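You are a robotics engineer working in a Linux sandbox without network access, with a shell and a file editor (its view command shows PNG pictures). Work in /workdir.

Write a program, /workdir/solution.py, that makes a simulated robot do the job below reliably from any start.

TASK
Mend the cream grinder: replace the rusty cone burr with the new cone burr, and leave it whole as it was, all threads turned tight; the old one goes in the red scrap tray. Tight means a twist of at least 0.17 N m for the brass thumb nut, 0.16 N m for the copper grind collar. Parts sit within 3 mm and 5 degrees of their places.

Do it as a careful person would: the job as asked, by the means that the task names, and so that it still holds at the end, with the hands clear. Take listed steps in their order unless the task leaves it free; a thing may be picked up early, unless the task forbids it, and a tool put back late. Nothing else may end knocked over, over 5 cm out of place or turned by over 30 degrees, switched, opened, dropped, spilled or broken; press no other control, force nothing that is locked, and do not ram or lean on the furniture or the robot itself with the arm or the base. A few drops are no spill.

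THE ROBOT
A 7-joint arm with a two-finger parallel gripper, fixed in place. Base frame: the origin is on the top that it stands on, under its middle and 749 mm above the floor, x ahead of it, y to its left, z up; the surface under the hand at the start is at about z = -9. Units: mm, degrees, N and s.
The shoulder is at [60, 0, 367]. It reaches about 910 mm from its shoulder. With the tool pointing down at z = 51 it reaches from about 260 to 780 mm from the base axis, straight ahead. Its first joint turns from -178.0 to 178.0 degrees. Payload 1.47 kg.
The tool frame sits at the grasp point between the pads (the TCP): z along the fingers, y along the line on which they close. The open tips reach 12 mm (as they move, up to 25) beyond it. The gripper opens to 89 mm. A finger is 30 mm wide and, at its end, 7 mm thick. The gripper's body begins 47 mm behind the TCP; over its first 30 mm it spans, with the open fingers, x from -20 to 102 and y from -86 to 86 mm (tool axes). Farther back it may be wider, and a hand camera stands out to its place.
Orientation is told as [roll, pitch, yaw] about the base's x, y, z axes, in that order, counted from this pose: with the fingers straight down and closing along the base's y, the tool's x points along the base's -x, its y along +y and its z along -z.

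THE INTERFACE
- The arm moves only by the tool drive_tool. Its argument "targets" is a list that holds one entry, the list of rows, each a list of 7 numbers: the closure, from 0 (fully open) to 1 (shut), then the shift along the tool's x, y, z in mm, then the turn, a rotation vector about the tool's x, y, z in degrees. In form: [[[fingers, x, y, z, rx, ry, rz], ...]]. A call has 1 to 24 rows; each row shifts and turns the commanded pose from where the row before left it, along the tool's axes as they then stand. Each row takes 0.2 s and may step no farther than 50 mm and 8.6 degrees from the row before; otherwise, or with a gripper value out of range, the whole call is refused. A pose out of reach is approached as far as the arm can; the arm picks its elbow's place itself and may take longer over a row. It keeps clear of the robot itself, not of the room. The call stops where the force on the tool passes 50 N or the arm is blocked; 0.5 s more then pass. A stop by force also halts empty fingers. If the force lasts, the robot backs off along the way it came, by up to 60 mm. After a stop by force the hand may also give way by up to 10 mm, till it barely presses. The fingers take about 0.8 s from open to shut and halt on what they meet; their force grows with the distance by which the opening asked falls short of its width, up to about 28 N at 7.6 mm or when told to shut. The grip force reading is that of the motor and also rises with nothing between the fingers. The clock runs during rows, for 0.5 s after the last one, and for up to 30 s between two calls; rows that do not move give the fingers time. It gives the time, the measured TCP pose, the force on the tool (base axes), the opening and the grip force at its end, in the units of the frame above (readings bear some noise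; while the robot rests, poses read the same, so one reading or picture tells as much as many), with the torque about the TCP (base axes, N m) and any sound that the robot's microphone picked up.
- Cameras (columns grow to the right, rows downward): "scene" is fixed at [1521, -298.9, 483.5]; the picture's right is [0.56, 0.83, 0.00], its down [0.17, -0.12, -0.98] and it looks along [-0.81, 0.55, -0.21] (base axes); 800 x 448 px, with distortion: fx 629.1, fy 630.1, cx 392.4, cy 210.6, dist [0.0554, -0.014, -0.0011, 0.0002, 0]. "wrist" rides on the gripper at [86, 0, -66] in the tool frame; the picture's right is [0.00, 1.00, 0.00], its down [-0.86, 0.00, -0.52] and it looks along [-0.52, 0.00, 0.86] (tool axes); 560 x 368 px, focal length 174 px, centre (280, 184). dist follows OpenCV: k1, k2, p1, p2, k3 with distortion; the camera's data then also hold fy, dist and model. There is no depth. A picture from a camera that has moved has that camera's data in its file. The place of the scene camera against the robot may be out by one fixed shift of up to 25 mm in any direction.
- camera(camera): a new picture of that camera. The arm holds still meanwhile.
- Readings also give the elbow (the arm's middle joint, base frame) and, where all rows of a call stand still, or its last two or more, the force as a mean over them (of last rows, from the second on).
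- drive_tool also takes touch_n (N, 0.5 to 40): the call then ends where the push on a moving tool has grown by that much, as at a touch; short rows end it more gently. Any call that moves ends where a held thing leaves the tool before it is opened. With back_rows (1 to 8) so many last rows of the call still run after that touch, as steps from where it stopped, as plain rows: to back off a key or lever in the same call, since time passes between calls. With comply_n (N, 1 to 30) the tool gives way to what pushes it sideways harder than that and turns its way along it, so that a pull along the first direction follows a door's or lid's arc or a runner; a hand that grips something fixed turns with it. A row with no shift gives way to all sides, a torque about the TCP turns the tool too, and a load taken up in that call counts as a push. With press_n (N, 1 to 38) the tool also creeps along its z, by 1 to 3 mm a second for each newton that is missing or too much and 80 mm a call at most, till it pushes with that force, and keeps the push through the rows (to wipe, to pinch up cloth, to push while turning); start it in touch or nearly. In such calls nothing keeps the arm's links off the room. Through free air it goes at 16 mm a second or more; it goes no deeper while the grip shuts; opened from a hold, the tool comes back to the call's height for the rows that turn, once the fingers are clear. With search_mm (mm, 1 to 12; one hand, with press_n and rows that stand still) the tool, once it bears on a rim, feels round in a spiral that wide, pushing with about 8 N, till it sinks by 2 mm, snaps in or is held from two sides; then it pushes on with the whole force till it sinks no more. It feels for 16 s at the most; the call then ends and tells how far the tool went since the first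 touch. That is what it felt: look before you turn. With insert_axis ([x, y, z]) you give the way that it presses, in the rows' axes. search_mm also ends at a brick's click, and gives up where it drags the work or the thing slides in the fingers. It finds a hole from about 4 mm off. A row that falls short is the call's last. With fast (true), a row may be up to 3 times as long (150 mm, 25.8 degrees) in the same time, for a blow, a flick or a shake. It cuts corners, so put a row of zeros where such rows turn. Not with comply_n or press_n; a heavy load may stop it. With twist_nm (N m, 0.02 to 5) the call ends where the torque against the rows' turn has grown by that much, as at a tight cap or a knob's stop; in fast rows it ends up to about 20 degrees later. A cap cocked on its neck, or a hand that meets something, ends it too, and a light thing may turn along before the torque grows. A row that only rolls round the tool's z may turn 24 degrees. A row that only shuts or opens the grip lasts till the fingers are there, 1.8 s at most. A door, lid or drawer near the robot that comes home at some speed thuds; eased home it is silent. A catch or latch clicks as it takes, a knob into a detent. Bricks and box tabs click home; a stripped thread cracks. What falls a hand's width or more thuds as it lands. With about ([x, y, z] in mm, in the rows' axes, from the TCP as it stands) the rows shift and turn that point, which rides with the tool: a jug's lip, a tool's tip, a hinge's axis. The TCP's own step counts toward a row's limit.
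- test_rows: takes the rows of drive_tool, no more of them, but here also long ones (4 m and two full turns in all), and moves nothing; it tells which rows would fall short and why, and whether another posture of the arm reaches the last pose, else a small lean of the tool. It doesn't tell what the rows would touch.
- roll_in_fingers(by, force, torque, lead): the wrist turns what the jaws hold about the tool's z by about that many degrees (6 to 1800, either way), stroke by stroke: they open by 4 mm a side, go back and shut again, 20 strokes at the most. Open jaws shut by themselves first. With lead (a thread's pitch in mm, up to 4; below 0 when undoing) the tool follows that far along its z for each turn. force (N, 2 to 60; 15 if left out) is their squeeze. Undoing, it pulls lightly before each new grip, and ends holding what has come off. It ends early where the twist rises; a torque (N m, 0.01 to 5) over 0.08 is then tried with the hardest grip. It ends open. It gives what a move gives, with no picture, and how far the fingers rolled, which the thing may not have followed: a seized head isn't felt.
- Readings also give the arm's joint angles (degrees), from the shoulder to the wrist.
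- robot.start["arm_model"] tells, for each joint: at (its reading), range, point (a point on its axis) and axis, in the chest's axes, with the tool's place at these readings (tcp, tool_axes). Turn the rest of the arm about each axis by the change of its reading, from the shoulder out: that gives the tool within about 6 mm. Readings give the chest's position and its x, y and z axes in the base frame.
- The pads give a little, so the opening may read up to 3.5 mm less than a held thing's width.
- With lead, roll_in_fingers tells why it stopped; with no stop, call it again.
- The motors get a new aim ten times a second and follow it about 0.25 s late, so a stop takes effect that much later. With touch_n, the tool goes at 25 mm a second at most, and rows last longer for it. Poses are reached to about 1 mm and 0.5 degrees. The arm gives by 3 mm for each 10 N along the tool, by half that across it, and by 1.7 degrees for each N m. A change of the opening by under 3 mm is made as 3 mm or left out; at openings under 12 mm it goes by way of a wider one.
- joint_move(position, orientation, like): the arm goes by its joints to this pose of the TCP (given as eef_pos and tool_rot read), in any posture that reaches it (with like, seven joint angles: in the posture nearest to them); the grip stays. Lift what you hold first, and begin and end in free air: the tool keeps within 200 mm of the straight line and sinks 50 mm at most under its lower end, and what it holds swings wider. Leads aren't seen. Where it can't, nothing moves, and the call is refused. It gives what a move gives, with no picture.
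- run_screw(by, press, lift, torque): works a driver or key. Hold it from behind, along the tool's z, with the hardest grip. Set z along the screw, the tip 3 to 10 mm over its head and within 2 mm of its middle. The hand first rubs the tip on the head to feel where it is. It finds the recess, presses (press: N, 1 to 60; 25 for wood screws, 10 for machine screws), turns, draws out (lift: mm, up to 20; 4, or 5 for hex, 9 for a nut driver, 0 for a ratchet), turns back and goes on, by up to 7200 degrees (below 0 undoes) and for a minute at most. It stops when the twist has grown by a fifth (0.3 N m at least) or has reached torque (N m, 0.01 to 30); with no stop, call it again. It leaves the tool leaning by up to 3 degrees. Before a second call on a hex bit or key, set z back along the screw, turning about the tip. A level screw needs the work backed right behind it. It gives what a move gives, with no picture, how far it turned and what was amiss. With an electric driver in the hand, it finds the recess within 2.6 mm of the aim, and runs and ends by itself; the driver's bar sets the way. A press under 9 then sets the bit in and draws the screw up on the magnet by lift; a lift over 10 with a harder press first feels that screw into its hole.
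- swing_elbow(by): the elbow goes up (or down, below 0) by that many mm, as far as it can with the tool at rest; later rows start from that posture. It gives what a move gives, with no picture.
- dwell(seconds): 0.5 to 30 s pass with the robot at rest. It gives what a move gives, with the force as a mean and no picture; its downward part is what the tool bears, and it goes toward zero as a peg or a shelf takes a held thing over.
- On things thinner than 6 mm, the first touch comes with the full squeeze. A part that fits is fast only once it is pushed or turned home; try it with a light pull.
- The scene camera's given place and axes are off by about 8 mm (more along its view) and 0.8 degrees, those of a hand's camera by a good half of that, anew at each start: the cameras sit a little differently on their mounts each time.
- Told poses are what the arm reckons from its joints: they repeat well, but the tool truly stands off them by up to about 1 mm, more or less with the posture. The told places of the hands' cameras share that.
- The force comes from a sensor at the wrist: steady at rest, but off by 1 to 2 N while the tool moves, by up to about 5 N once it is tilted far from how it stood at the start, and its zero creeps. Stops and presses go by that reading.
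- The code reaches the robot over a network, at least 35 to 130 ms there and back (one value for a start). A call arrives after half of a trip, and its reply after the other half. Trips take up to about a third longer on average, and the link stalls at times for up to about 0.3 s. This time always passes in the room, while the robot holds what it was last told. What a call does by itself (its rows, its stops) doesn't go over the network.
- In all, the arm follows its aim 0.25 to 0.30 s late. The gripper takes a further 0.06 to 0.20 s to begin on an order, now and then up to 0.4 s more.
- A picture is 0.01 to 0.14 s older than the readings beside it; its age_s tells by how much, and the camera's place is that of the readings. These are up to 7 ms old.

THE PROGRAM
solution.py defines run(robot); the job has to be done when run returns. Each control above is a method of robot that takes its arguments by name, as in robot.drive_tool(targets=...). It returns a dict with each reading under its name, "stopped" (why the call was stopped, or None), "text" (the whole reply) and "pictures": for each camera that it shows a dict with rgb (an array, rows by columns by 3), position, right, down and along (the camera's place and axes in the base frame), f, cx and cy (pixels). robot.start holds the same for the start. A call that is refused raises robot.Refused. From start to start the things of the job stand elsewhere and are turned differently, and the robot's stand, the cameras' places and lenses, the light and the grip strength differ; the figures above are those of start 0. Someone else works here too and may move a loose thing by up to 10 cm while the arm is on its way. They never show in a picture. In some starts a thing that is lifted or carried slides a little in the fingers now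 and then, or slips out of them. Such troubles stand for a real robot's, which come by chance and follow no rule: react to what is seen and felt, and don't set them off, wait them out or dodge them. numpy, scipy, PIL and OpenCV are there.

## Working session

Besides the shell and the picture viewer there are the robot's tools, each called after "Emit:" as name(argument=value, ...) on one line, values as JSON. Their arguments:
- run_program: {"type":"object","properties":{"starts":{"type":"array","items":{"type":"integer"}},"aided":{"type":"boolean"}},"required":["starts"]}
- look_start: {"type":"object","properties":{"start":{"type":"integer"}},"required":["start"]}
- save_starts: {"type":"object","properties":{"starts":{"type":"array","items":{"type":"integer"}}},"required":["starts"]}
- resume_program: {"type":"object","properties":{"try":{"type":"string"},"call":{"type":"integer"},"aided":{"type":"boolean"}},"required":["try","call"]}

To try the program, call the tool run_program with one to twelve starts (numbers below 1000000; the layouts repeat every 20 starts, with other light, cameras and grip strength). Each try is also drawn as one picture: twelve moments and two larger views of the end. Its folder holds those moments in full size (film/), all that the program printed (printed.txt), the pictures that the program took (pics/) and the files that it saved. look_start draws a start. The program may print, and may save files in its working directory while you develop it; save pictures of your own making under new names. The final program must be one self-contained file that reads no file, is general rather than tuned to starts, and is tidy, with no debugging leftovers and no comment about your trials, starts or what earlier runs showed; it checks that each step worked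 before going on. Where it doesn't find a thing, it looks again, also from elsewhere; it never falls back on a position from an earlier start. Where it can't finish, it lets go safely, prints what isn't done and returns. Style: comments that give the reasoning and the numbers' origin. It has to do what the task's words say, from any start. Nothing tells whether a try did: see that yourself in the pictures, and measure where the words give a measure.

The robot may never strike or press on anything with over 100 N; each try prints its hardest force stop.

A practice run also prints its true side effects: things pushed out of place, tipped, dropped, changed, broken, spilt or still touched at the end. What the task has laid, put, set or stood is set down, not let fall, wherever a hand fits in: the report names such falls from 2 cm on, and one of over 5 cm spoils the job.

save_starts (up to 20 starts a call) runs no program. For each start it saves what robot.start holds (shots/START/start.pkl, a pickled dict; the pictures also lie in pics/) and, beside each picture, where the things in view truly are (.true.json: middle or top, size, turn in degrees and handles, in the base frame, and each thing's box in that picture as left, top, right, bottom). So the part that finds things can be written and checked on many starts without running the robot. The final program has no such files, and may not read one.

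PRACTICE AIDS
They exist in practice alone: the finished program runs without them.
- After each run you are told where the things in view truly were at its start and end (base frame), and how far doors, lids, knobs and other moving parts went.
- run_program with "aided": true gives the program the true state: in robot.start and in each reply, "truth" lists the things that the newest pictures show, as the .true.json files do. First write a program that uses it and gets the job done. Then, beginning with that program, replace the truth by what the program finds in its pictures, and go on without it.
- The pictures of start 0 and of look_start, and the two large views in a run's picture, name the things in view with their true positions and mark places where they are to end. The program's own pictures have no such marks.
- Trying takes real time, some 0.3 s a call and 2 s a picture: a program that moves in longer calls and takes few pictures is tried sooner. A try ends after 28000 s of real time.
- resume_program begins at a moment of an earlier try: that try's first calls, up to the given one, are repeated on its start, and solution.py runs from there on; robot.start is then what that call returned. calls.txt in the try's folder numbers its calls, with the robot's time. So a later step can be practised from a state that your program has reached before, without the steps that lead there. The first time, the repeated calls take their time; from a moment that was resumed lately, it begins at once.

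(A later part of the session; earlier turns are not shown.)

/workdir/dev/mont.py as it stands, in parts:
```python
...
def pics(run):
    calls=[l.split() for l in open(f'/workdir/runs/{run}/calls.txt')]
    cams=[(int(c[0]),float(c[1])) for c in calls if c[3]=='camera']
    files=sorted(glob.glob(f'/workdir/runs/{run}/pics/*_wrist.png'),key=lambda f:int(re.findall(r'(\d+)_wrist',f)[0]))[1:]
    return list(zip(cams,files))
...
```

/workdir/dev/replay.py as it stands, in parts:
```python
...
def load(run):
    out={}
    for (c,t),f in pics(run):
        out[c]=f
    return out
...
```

View /workdir/runs/083_start211/film.png

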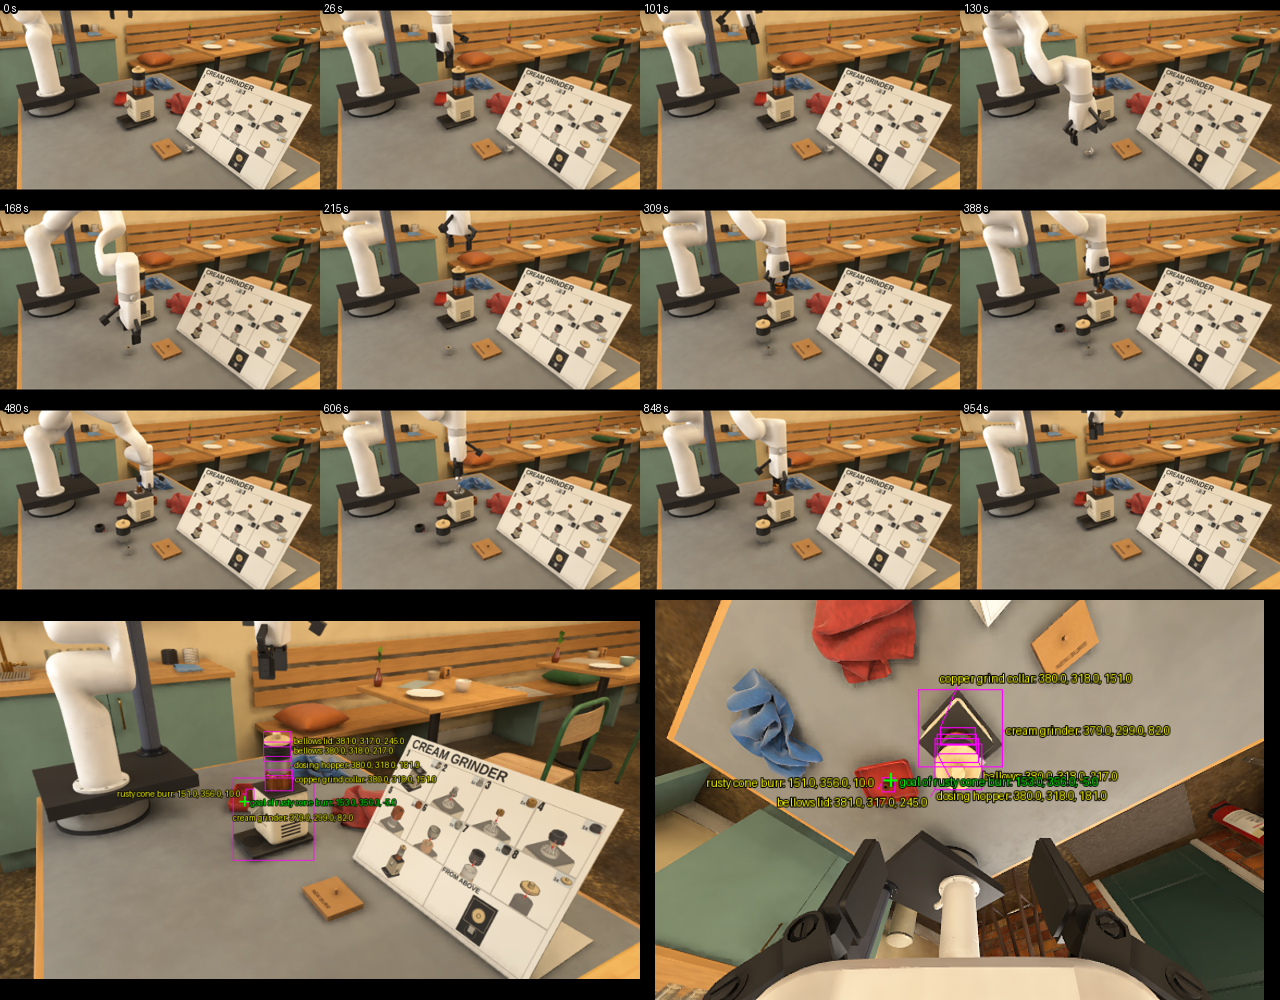

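View /workdir/runs/083_start220/film.png

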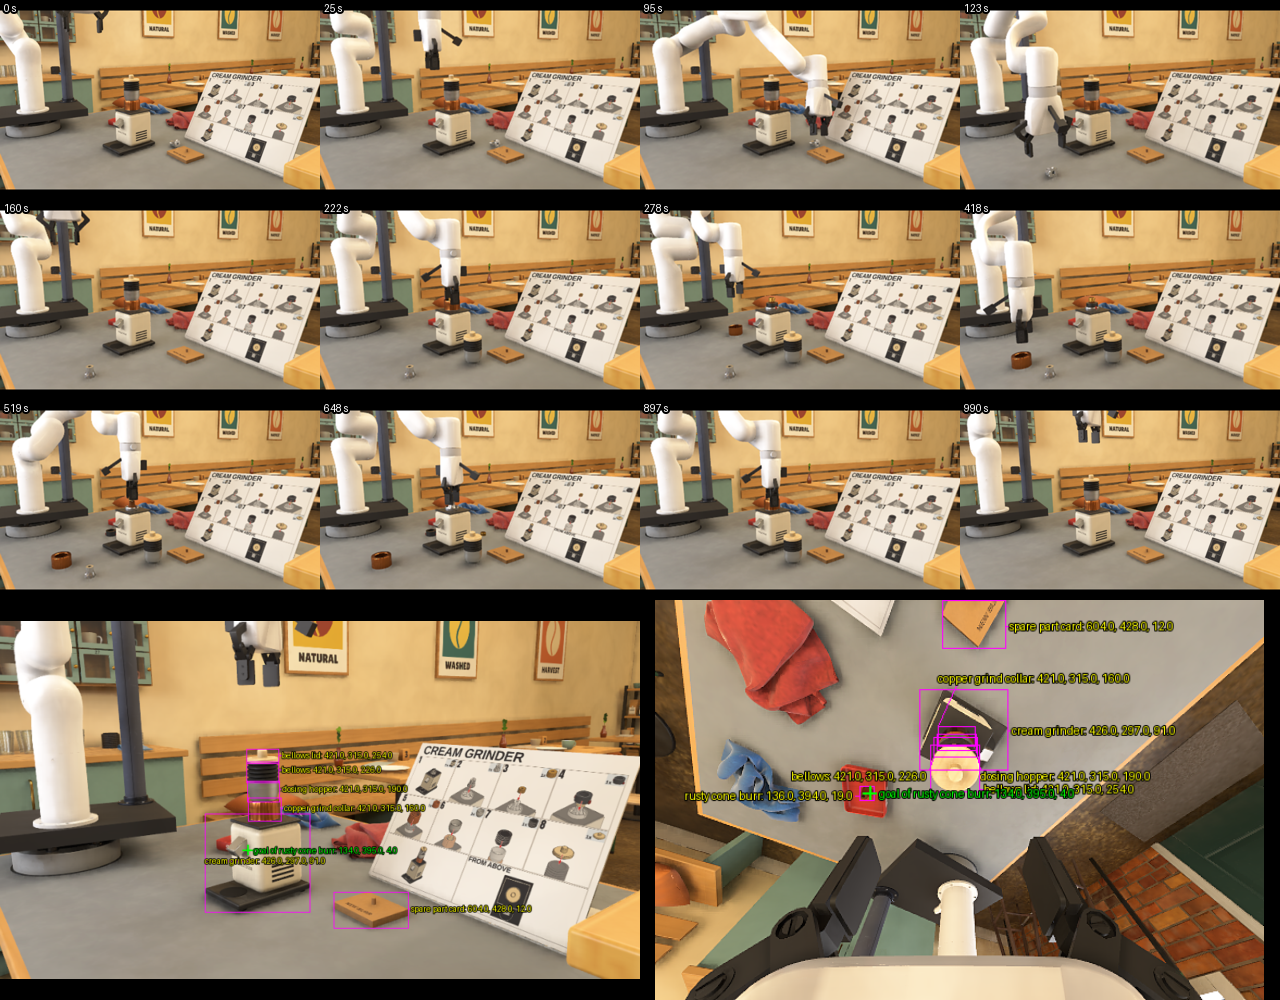

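```bash
cd /workdir; cp solution.py dev/final_083.py; for s in 211 216 220; do cat runs/083_start$s/printed.txt; done; cat dev/mont.py
```

```text
Trying again: the hopper with its bellows and lid slipped in the fingers.
Trying again: the new cone burr slipped out of the fingers.
The grinder is mended.
Trying again: the rusty cone burr slipped out of the fingers.
The grinder is mended.
Trying again: the copper grind collar slipped out of the fingers.
The grinder is mended.
import sys, glob, json, re, cv2, numpy as np
def pics(run):
    calls=[l.split() for l in open(f'/workdir/runs/{run}/calls.txt')]
    cams=[(int(c[0]),float(c[1])) for c in calls if c[3]=='camera']
    files=sorted(glob.glob(f'/workdir/runs/{run}/pics/*_wrist.png'),key=lambda f:int(re.findall(r'(\d+)_wrist',f)[0]))[1:]
    return list(zip(cams,files))
if __name__=='__main__':
    run,a,n=sys.argv[1],int(sys.argv[2]),int(sys.argv[3])
    P=[x for x in pics(run) if x[0][0]>=a][:n]
    ims=[]
    for (c,t),f in P:
        im=cv2.imread(f); j=json.load(open(f[:-4]+'.json'))
        cv2.putText(im,f'#{c} {t:.0f}s',(5,18),0,0.6,(0,255,255),2); ims.append(im); print(c,t,f[-14:],j['position'],j['along'])
    while len(ims)%3: ims.append(0*ims[0])
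    cv2.imwrite('/workdir/dev/m.png',np.vstack([np.hstack(ims[i:i+3]) for i in range(0,len(ims),3)]))
```

```bash
cd /workdir; cmp solution.py dev/final_083.py && cmp solution.py runs/083_start210/solution.py && echo "unchanged since run 083"; ls runs | tail -3
```

```text
unchanged since run 083
083_start219
083_start220
083_start221
```

Emit:
run_program(starts=[222,223,224,225,226,227,228,229])

```text
start 222: the program ran to its end; ended at 781 s after 379 calls; force stops 0; side effects: none; picture: runs/084_start222/film.png
truly, at the start (base frame, mm): cream grinder middle [252.0, 375.0, 91.0], turned -37.0 degrees; new cone burr middle [372.0, 189.0, 27.0], turned 11.0 degrees; dosing hopper middle [264.0, 390.0, 191.0], turned -37.0 degrees; bellows middle [264.0, 390.0, 226.0], turned -37.0 degrees; bellows lid middle [264.0, 390.0, 255.0], turned -37.0 degrees; copper grind collar middle [264.0, 390.0, 160.0], turned -37.0 degrees; red scrap tray top [189.0, 692.0, 4.0], turned -55.0 degrees; grinder leaflet middle [592.0, 168.0, 133.0], turned -64.0 degrees; spare part card middle [363.0, 220.0, 12.0], turned -74.0 degrees
truly, at the end (base frame, mm): cream grinder middle [252.0, 375.0, 91.0], turned -37.0 degrees; dosing hopper middle [264.0, 391.0, 191.0], turned -36.0 degrees; bellows middle [264.0, 391.0, 226.0], turned -36.0 degrees; bellows lid middle [264.0, 391.0, 255.0], turned -36.0 degrees; copper grind collar middle [264.0, 390.0, 160.0], turned 9.0 degrees; rusty cone burr middle [190.0, 691.0, 19.0], turned -21.0 degrees; red scrap tray top [189.0, 692.0, 4.0], turned -55.0 degrees; spare part card middle [363.0, 220.0, 12.0], turned -74.0 degrees
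Trying again: there is no clear way to set the hopper with its bellows and lid down.
The grinder is mended.

start 223: the program ran to its end; ended at 809 s after 411 calls; force stops 0; side effects: none; picture: runs/084_start223/film.png
truly, at the start (base frame, mm): cream grinder middle [392.0, 446.0, 90.0], turned 22.0 degrees; new cone burr middle [562.0, 369.0, 26.0], turned 63.0 degrees; dosing hopper middle [385.0, 464.0, 190.0], turned 22.0 degrees; bellows middle [385.0, 464.0, 226.0], turned 22.0 degrees; bellows lid middle [385.0, 464.0, 254.0], turned 22.0 degrees; copper grind collar middle [385.0, 464.0, 159.0], turned 22.0 degrees; red scrap tray top [158.0, 438.0, 3.0], turned 13.0 degrees; blue napkin middle [11.0, 656.0, 16.0], its own corners [[-65.0, 561.0, 0.0], [28.0, 549.0, 0.0], [22.0, 759.0, 0.0], [-59.0, 638.0, 24.0]], 25% lying open; red scrap tray middle [158.0, 438.0, 12.0], turned 13.0 degrees
truly, at the end (base frame, mm): cream grinder middle [392.0, 446.0, 90.0], turned 22.0 degrees; dosing hopper middle [385.0, 464.0, 190.0], turned 21.0 degrees; bellows middle [385.0, 464.0, 226.0], turned 21.0 degrees; bellows lid middle [385.0, 464.0, 254.0], turned 21.0 degrees; copper grind collar middle [385.0, 464.0, 159.0], turned 66.0 degrees; rusty cone burr middle [160.0, 437.0, 18.0], turned 45.0 degrees; red scrap tray top [158.0, 438.0, 3.0], turned 13.0 degrees; red t-shirt middle [344.0, 668.0, 21.0], its own corners (two of the hem, then the upper outer ends) [[369.0, 618.0, 2.0], [338.0, 672.0, 1.0], [404.0, 703.0, 0.0], [230.0, 620.0, 1.0]], the middle of its top edge [307.0, 712.0, 1.0], 22% lying open
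Trying again: the ring burr slipped out of the fingers.
The grinder is mended.

start 224: the program ran to its end; ended at 801 s after 389 calls; force stops 0; side effects: none; picture: runs/084_start224/film.png
truly, at the start (base frame, mm): cream grinder middle [483.0, 195.0, 89.0], turned -38.0 degrees; new cone burr middle [710.0, 272.0, 25.0], turned -136.0 degrees; dosing hopper middle [495.0, 210.0, 189.0], turned -38.0 degrees; bellows middle [495.0, 210.0, 224.0], turned -38.0 degrees; bellows lid middle [495.0, 210.0, 253.0], turned -38.0 degrees; copper grind collar middle [495.0, 210.0, 158.0], turned -38.0 degrees; red scrap tray top [271.0, 275.0, 2.0], turned -10.0 degrees
truly, at the end (base frame, mm): cream grinder middle [483.0, 195.0, 89.0], turned -38.0 degrees; dosing hopper middle [495.0, 210.0, 189.0], turned -40.0 degrees; bellows middle [495.0, 210.0, 224.0], turned -40.0 degrees; bellows lid middle [495.0, 210.0, 253.0], turned -40.0 degrees; copper grind collar middle [495.0, 210.0, 158.0], turned 5.0 degrees; rusty cone burr middle [270.0, 276.0, 17.0], turned -14.0 degrees; red scrap tray top [271.0, 275.0, 2.0], turned -10.0 degrees; spare part card middle [711.0, 233.0, 10.0], turned -8.0 degrees
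The grinder is mended.

start 225: the program ran to its end; ended at 977 s after 460 calls; force stops 0; side effects: none; picture: runs/084_start225/film.png
truly, at the start (base frame, mm): cream grinder middle [382.0, 213.0, 91.0], turned -103.0 degrees; new cone burr middle [249.0, 64.0, 27.0], turned 178.0 degrees; dosing hopper middle [400.0, 209.0, 191.0], turned -103.0 degrees; bellows middle [400.0, 209.0, 226.0], turned -103.0 degrees; bellows lid middle [400.0, 209.0, 255.0], turned -103.0 degrees; copper grind collar middle [400.0, 209.0, 160.0], turned -103.0 degrees; red scrap tray top [650.0, 99.0, 4.0], turned 154.0 degrees; grinder leaflet middle [184.0, -215.0, 133.0], turned -174.0 degrees
truly, at the end (base frame, mm): cream grinder middle [382.0, 213.0, 91.0], turned -103.0 degrees; dosing hopper middle [400.0, 208.0, 191.0], turned -102.0 degrees; bellows middle [400.0, 209.0, 226.0], turned -102.0 degrees; bellows lid middle [400.0, 209.0, 255.0], turned -102.0 degrees; copper grind collar middle [400.0, 209.0, 160.0], turned -56.0 degrees; rusty cone burr middle [650.0, 98.0, 19.0], turned -124.0 degrees; red scrap tray top [650.0, 99.0, 4.0], turned 154.0 degrees
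truly, parts that move: mill crank turns from 0 (shut) to 360 (open) degrees: 0 at the start, 0 to 0 on the way, 0 at the end
Trying again: the ring burr slipped out of the fingers.
Trying again: there is no clear way to set the ring burr down.
The grinder is mended.

start 226: the program ran to its end; ended at 761 s after 378 calls; force stops 0; side effects: none; picture: runs/084_start226/film.png
truly, at the start (base frame, mm): cream grinder middle [219.0, 420.0, 84.0], turned -144.0 degrees; new cone burr middle [231.0, 113.0, 20.0], turned 130.0 degrees; dosing hopper middle [230.0, 404.0, 183.0], turned -144.0 degrees; bellows middle [230.0, 404.0, 219.0], turned -144.0 degrees; bellows lid middle [230.0, 404.0, 247.0], turned -144.0 degrees; copper grind collar middle [230.0, 404.0, 153.0], turned -144.0 degrees; red scrap tray top [438.0, 524.0, -3.0], turned -128.0 degrees
truly, at the end (base frame, mm): cream grinder middle [219.0, 420.0, 84.0], turned -144.0 degrees; dosing hopper middle [231.0, 404.0, 183.0], turned -143.0 degrees; bellows middle [230.0, 404.0, 219.0], turned -143.0 degrees; bellows lid middle [231.0, 404.0, 247.0], turned -144.0 degrees; copper grind collar middle [230.0, 404.0, 153.0], turned -96.0 degrees; rusty cone burr middle [440.0, 524.0, 12.0], turned -153.0 degrees; red scrap tray top [438.0, 524.0, -3.0], turned -128.0 degrees
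The grinder is mended.

start 227: the program ran to its end; ended at 800 s after 382 calls; force stops 0; side effects: none; picture: runs/084_start227/film.png
truly, at the start (base frame, mm): cream grinder middle [561.0, 200.0, 88.0], turned -42.0 degrees; new cone burr middle [802.0, 180.0, 24.0], turned -147.0 degrees; dosing hopper middle [574.0, 214.0, 188.0], turned -42.0 degrees; bellows middle [574.0, 214.0, 224.0], turned -42.0 degrees; bellows lid middle [574.0, 214.0, 252.0], turned -42.0 degrees; copper grind collar middle [574.0, 214.0, 158.0], turned -42.0 degrees; red scrap tray top [340.0, 355.0, 1.0], turned 1.0 degrees
truly, at the end (base frame, mm): cream grinder middle [561.0, 200.0, 88.0], turned -42.0 degrees; dosing hopper middle [575.0, 213.0, 188.0], turned -42.0 degrees; bellows middle [575.0, 213.0, 224.0], turned -42.0 degrees; bellows lid middle [575.0, 213.0, 252.0], turned -42.0 degrees; copper grind collar middle [574.0, 214.0, 158.0], turned 2.0 degrees; rusty cone burr middle [342.0, 354.0, 16.0], turned -16.0 degrees; red scrap tray top [340.0, 355.0, 1.0], turned 1.0 degrees; spare part card middle [767.0, 219.0, 9.0], turned -12.0 degrees
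truly, parts that move: brown cake box front wall turns from 90 (shut) to 0 (open) degrees: -0 at the start, -0 to -0 on the way, -0 at the end; brown cake box wall top turns from 90 (shut) to 0 (open) degrees: -0 at the start, -0 to -0 on the way, -0 at the end; brown cake box inner wall turns from 90 (shut) to 0 (open) degrees: 0 at the start, 0 to 0 on the way, 0 at the end
The grinder is mended.

start 228: the program ran to its end; ended at 932 s after 467 calls; force stops 0; side effects: none; picture: runs/084_start228/film.png
truly, at the start (base frame, mm): cream grinder middle [584.0, -44.0, 87.0], turned -45.0 degrees; new cone burr middle [806.0, -161.0, 16.0], turned -106.0 degrees; dosing hopper middle [597.0, -31.0, 187.0], turned -45.0 degrees; bellows middle [597.0, -31.0, 223.0], turned -45.0 degrees; bellows lid middle [597.0, -31.0, 251.0], turned -45.0 degrees; copper grind collar middle [597.0, -31.0, 156.0], turned -45.0 degrees; red scrap tray top [433.0, 145.0, 0.0], turned -35.0 degrees; red scrap tray middle [433.0, 145.0, 9.0], turned -35.0 degrees
truly, at the end (base frame, mm): cream grinder middle [584.0, -44.0, 87.0], turned -46.0 degrees; dosing hopper middle [598.0, -31.0, 187.0], turned -47.0 degrees; bellows middle [598.0, -31.0, 223.0], turned -47.0 degrees; bellows lid middle [598.0, -31.0, 251.0], turned -47.0 degrees; copper grind collar middle [597.0, -31.0, 156.0], turned -110.0 degrees; rusty cone burr middle [435.0, 145.0, 15.0], turned -21.0 degrees; red scrap tray top [433.0, 145.0, 0.0], turned -35.0 degrees; spare part card middle [769.0, -104.0, 8.0], turned -43.0 degrees
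Trying again: the new cone burr slipped out of the fingers.
Trying again: the new cone burr slipped out of the fingers.
The grinder is mended.

start 229: the program ran to its end; ended at 879 s after 425 calls; force stops 0; side effects: none; picture: runs/084_start229/film.png
truly, at the start (base frame, mm): cream grinder middle [513.0, 208.0, 85.0], turned -25.0 degrees; new cone burr middle [736.0, 237.0, 21.0], turned 73.0 degrees; dosing hopper middle [521.0, 225.0, 185.0], turned -25.0 degrees; bellows middle [521.0, 225.0, 221.0], turned -25.0 degrees; bellows lid middle [521.0, 225.0, 249.0], turned -25.0 degrees; copper grind collar middle [521.0, 225.0, 154.0], turned -25.0 degrees; red scrap tray top [328.0, 311.0, -2.0], turned -2.0 degrees
truly, at the end (base frame, mm): cream grinder middle [512.0, 208.0, 85.0], turned -25.0 degrees; dosing hopper middle [521.0, 225.0, 185.0], turned -25.0 degrees; bellows middle [521.0, 225.0, 221.0], turned -25.0 degrees; bellows lid middle [521.0, 225.0, 249.0], turned -25.0 degrees; copper grind collar middle [521.0, 225.0, 154.0], turned 4.0 degrees; rusty cone burr middle [328.0, 310.0, 13.0], turned -3.0 degrees; red scrap tray top [328.0, 311.0, -2.0], turned -2.0 degrees; red scrap tray middle [328.0, 311.0, 7.0], turned -2.0 degrees
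truly, parts that move: brown cake box inner wall turns from 90 (shut) to 0 (open) degrees: 0 at the start, 0 to 0 on the way, 0 at the end
Trying again: the new cone burr slipped out of the fingers.
The grinder is mended.
```

```bash
cd /workdir/dev; cat > t_final.py <<'E'
import glob, json, cv2, numpy as np
from mont import pics
cam=np.column_stack([[0,1,0],[-0.856,0,-0.517],[-0.517,0,0.856]]); C=np.array([86,0,-66.])
tiles=[]
for d in sorted(glob.glob('../runs/08[34]_start*')):
    run=d.split('/')[-1]; P=[]
    for (c,t),f in pics(run):
        j=json.load(open(f[:-4]+'.json')); T=np.column_stack([j[k] for k in ('right','down','along')]); R=T@cam.T
        P.append((c,f,j,T,R,np.array(j['position'])-R@C))
    # last slanted picture is over the seated pile; the last upright one before the pile is taken is the collar check
    sl=[i for i,p in enumerate(P) if 0.6<-p[4][2,2]<0.68]; i=sl[-1]
    while i in sl: i-=1
    collar=P[i]; ax=collar[5]
    on=[p for p in P[:i] if np.hypot(*(p[5]-ax)[:2])<4 and abs(p[5][2]-(ax[2]-11))<2.5]
    ring=on[-1]; z=ax[2]-40-177
    c,f,j,T,R,p=ring; q=(np.array([ax[0],ax[1],z+162])-j['position'])@T; u,v=j['f']*q[:2]/q[2]+[j['cx'],j['cy']]
    im=cv2.resize(cv2.getRectSubPix(cv2.imread(f),(90,90),(float(u),float(v))),(300,300),interpolation=cv2.INTER_CUBIC)
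    cv2.putText(im,f'{run[-3:]} #{c}',(5,20),0,0.7,(0,255,255),2); tiles.append(im)
cv2.imwrite('inner_084.png',np.vstack([np.hstack(tiles[i:i+5]) for i in range(0,20,5)]))
E
python3 t_final.py; cd ..; cmp solution.py runs/084_start229/solution.py && echo same; grep -n -i -E "open\(|truth|pickle|imwrite|np\.save|np\.load|start [0-9]|trial|debug|earlier run" solution.py; grep -n "print(" solution.py; wc -l solution.py
```

```text
same
2109:                print(f"Trying again: {trouble}.")
2175:                    print(f"Giving up: {trouble}.")
2177:                print(f"Going on piece by piece: {trouble}.")
2189:    print(f"Not done: {'; '.join(undone)}." if undone else "The grinder is mended.")
2189 solution.pyTraceback (most recent call last):
  File "/workdir/dev/t_final.py", line 15, in <module>
    ring=on[-1]; z=ax[2]-40-177
         ~~^^^^
IndexError: list index out of range
```

View /workdir/dev/inner_084.png

```text
The path /workdir/dev/inner_084.png does not exist. Please provide a valid path.
```

```bash
cd /workdir/dev; python3 - <<'E'
import glob, json, numpy as np
from mont import pics
cam=np.column_stack([[0,1,0],[-0.856,0,-0.517],[-0.517,0,0.856]]); C=np.array([86,0,-66.])
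for (c,t),f in pics('083_start210')[-20:]:
    j=json.load(open(f[:-4]+'.json')); T=np.column_stack([j[k] for k in ('right','down','along')]); R=T@cam.T
    print(c,t,(np.array(j['position'])-R@C).round(1),R[2,2].round(2))
E
```

```text
215 421.6 [601.2  20.6  58.2] -1.0
222 433.6 [442.2 222.1 243. ] -1.0
229 446.9 [477.1 241.5 214.9] -1.0
232 450.5 [395.6  68.8  41.5] -1.0
240 463.3 [512.6 236.8 226.2] -1.0
282 582.9 [478.2 241.2 217.7] -1.0
285 587.4 [480.1  57.4  47.5] -1.0
292 598.9 [439.6 270.1 239.8] -1.0
299 613.1 [476.5 241.9 217.8] -1.0
302 617.6 [376.9 381.9  53.3] -1.0
310 630.4 [531.5 233.2 235.1] -1.0
340 708.4 [478.  241.8 218.4] -1.0
345 716.8 [620.6 131.3 126.4] -0.65
350 726.3 [620.8 130.8  50.2] -0.64
354 733.0 [380.3 131.6 235.6] -0.64
360 744.6 [484.5 222.9 301.5] -0.64
365 752.3 [246.1 222.6 162.7] -0.98
368 756.5 [269.8 273.4  82.2] -1.0
371 760.6 [267.4 248.6  82.3] -1.0
374 764.7 [291.6 256.9  82. ] -1.0
```

```bash
cd /workdir/dev; sed -i 's/abs(p\[5\]\[2\]-(ax\[2\]-11))<2.5/abs(p[5][2]-ax[2])<4/; s/z=ax\[2\]-40-177/z=ax[2]-225/' t_final.py; python3 t_final.py && ls -la inner_084.png
```

```text
-rw-r--r-- 1 agent agent 1899130 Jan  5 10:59 inner_084.png
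```

View /workdir/dev/inner_084.png

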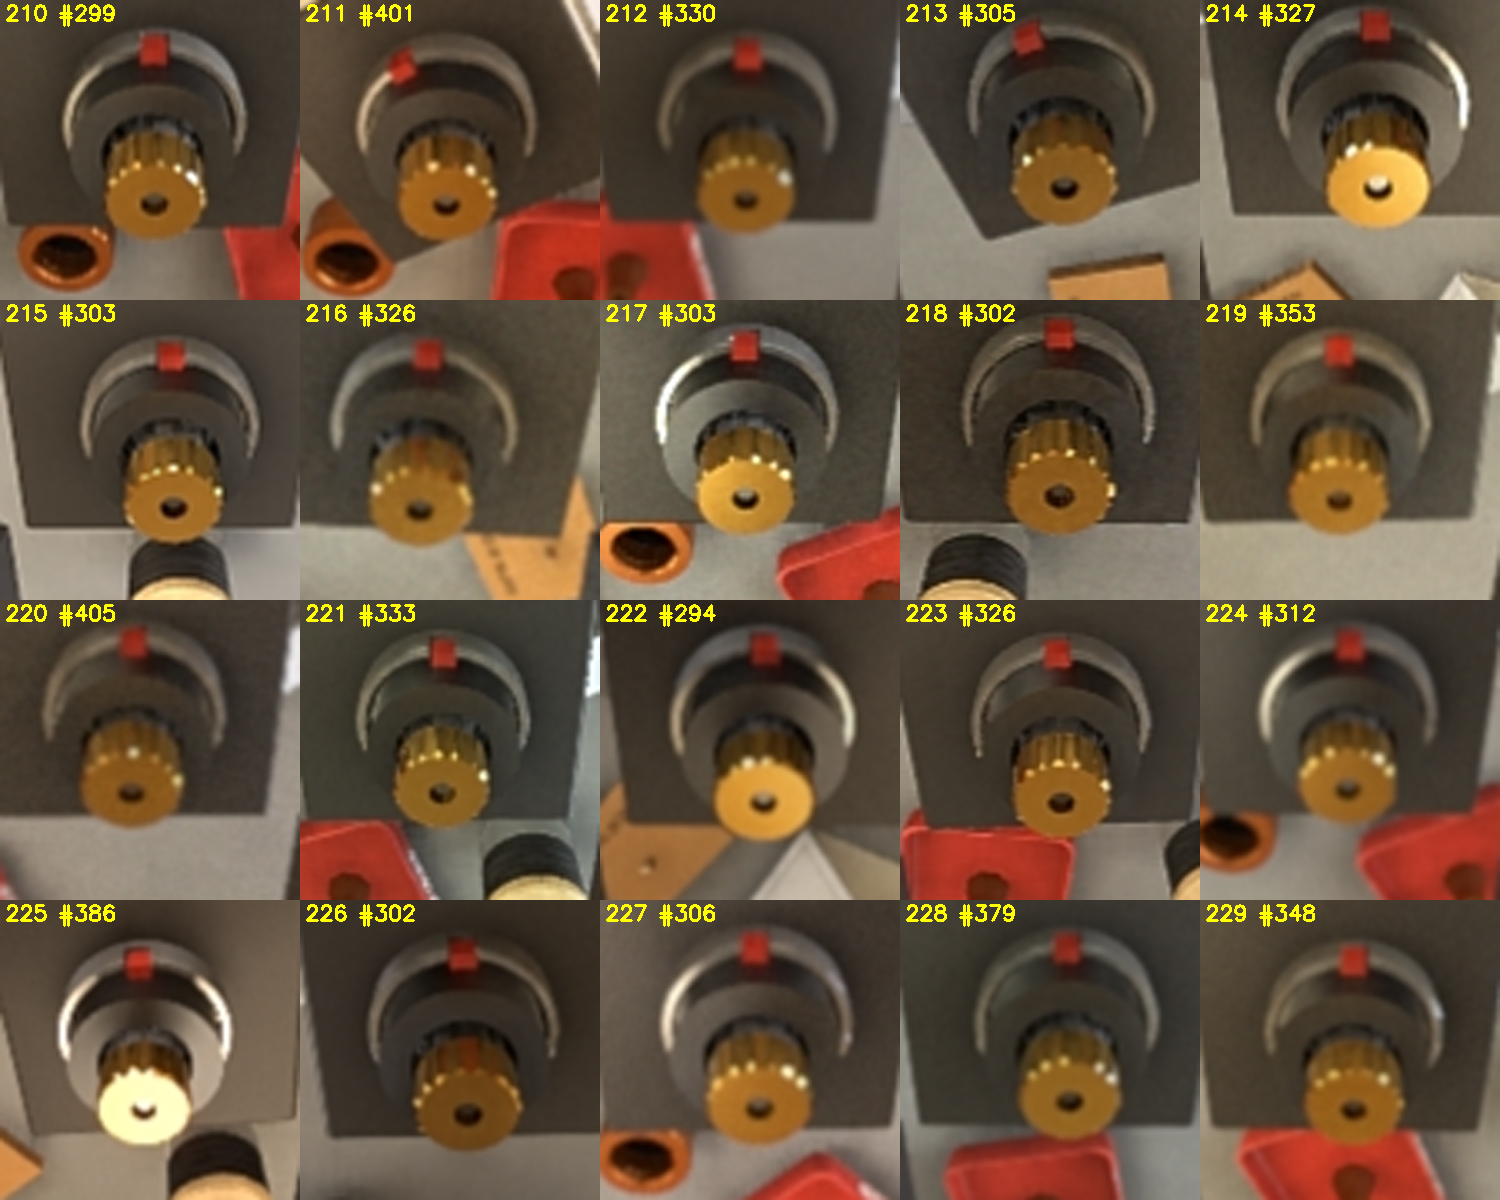

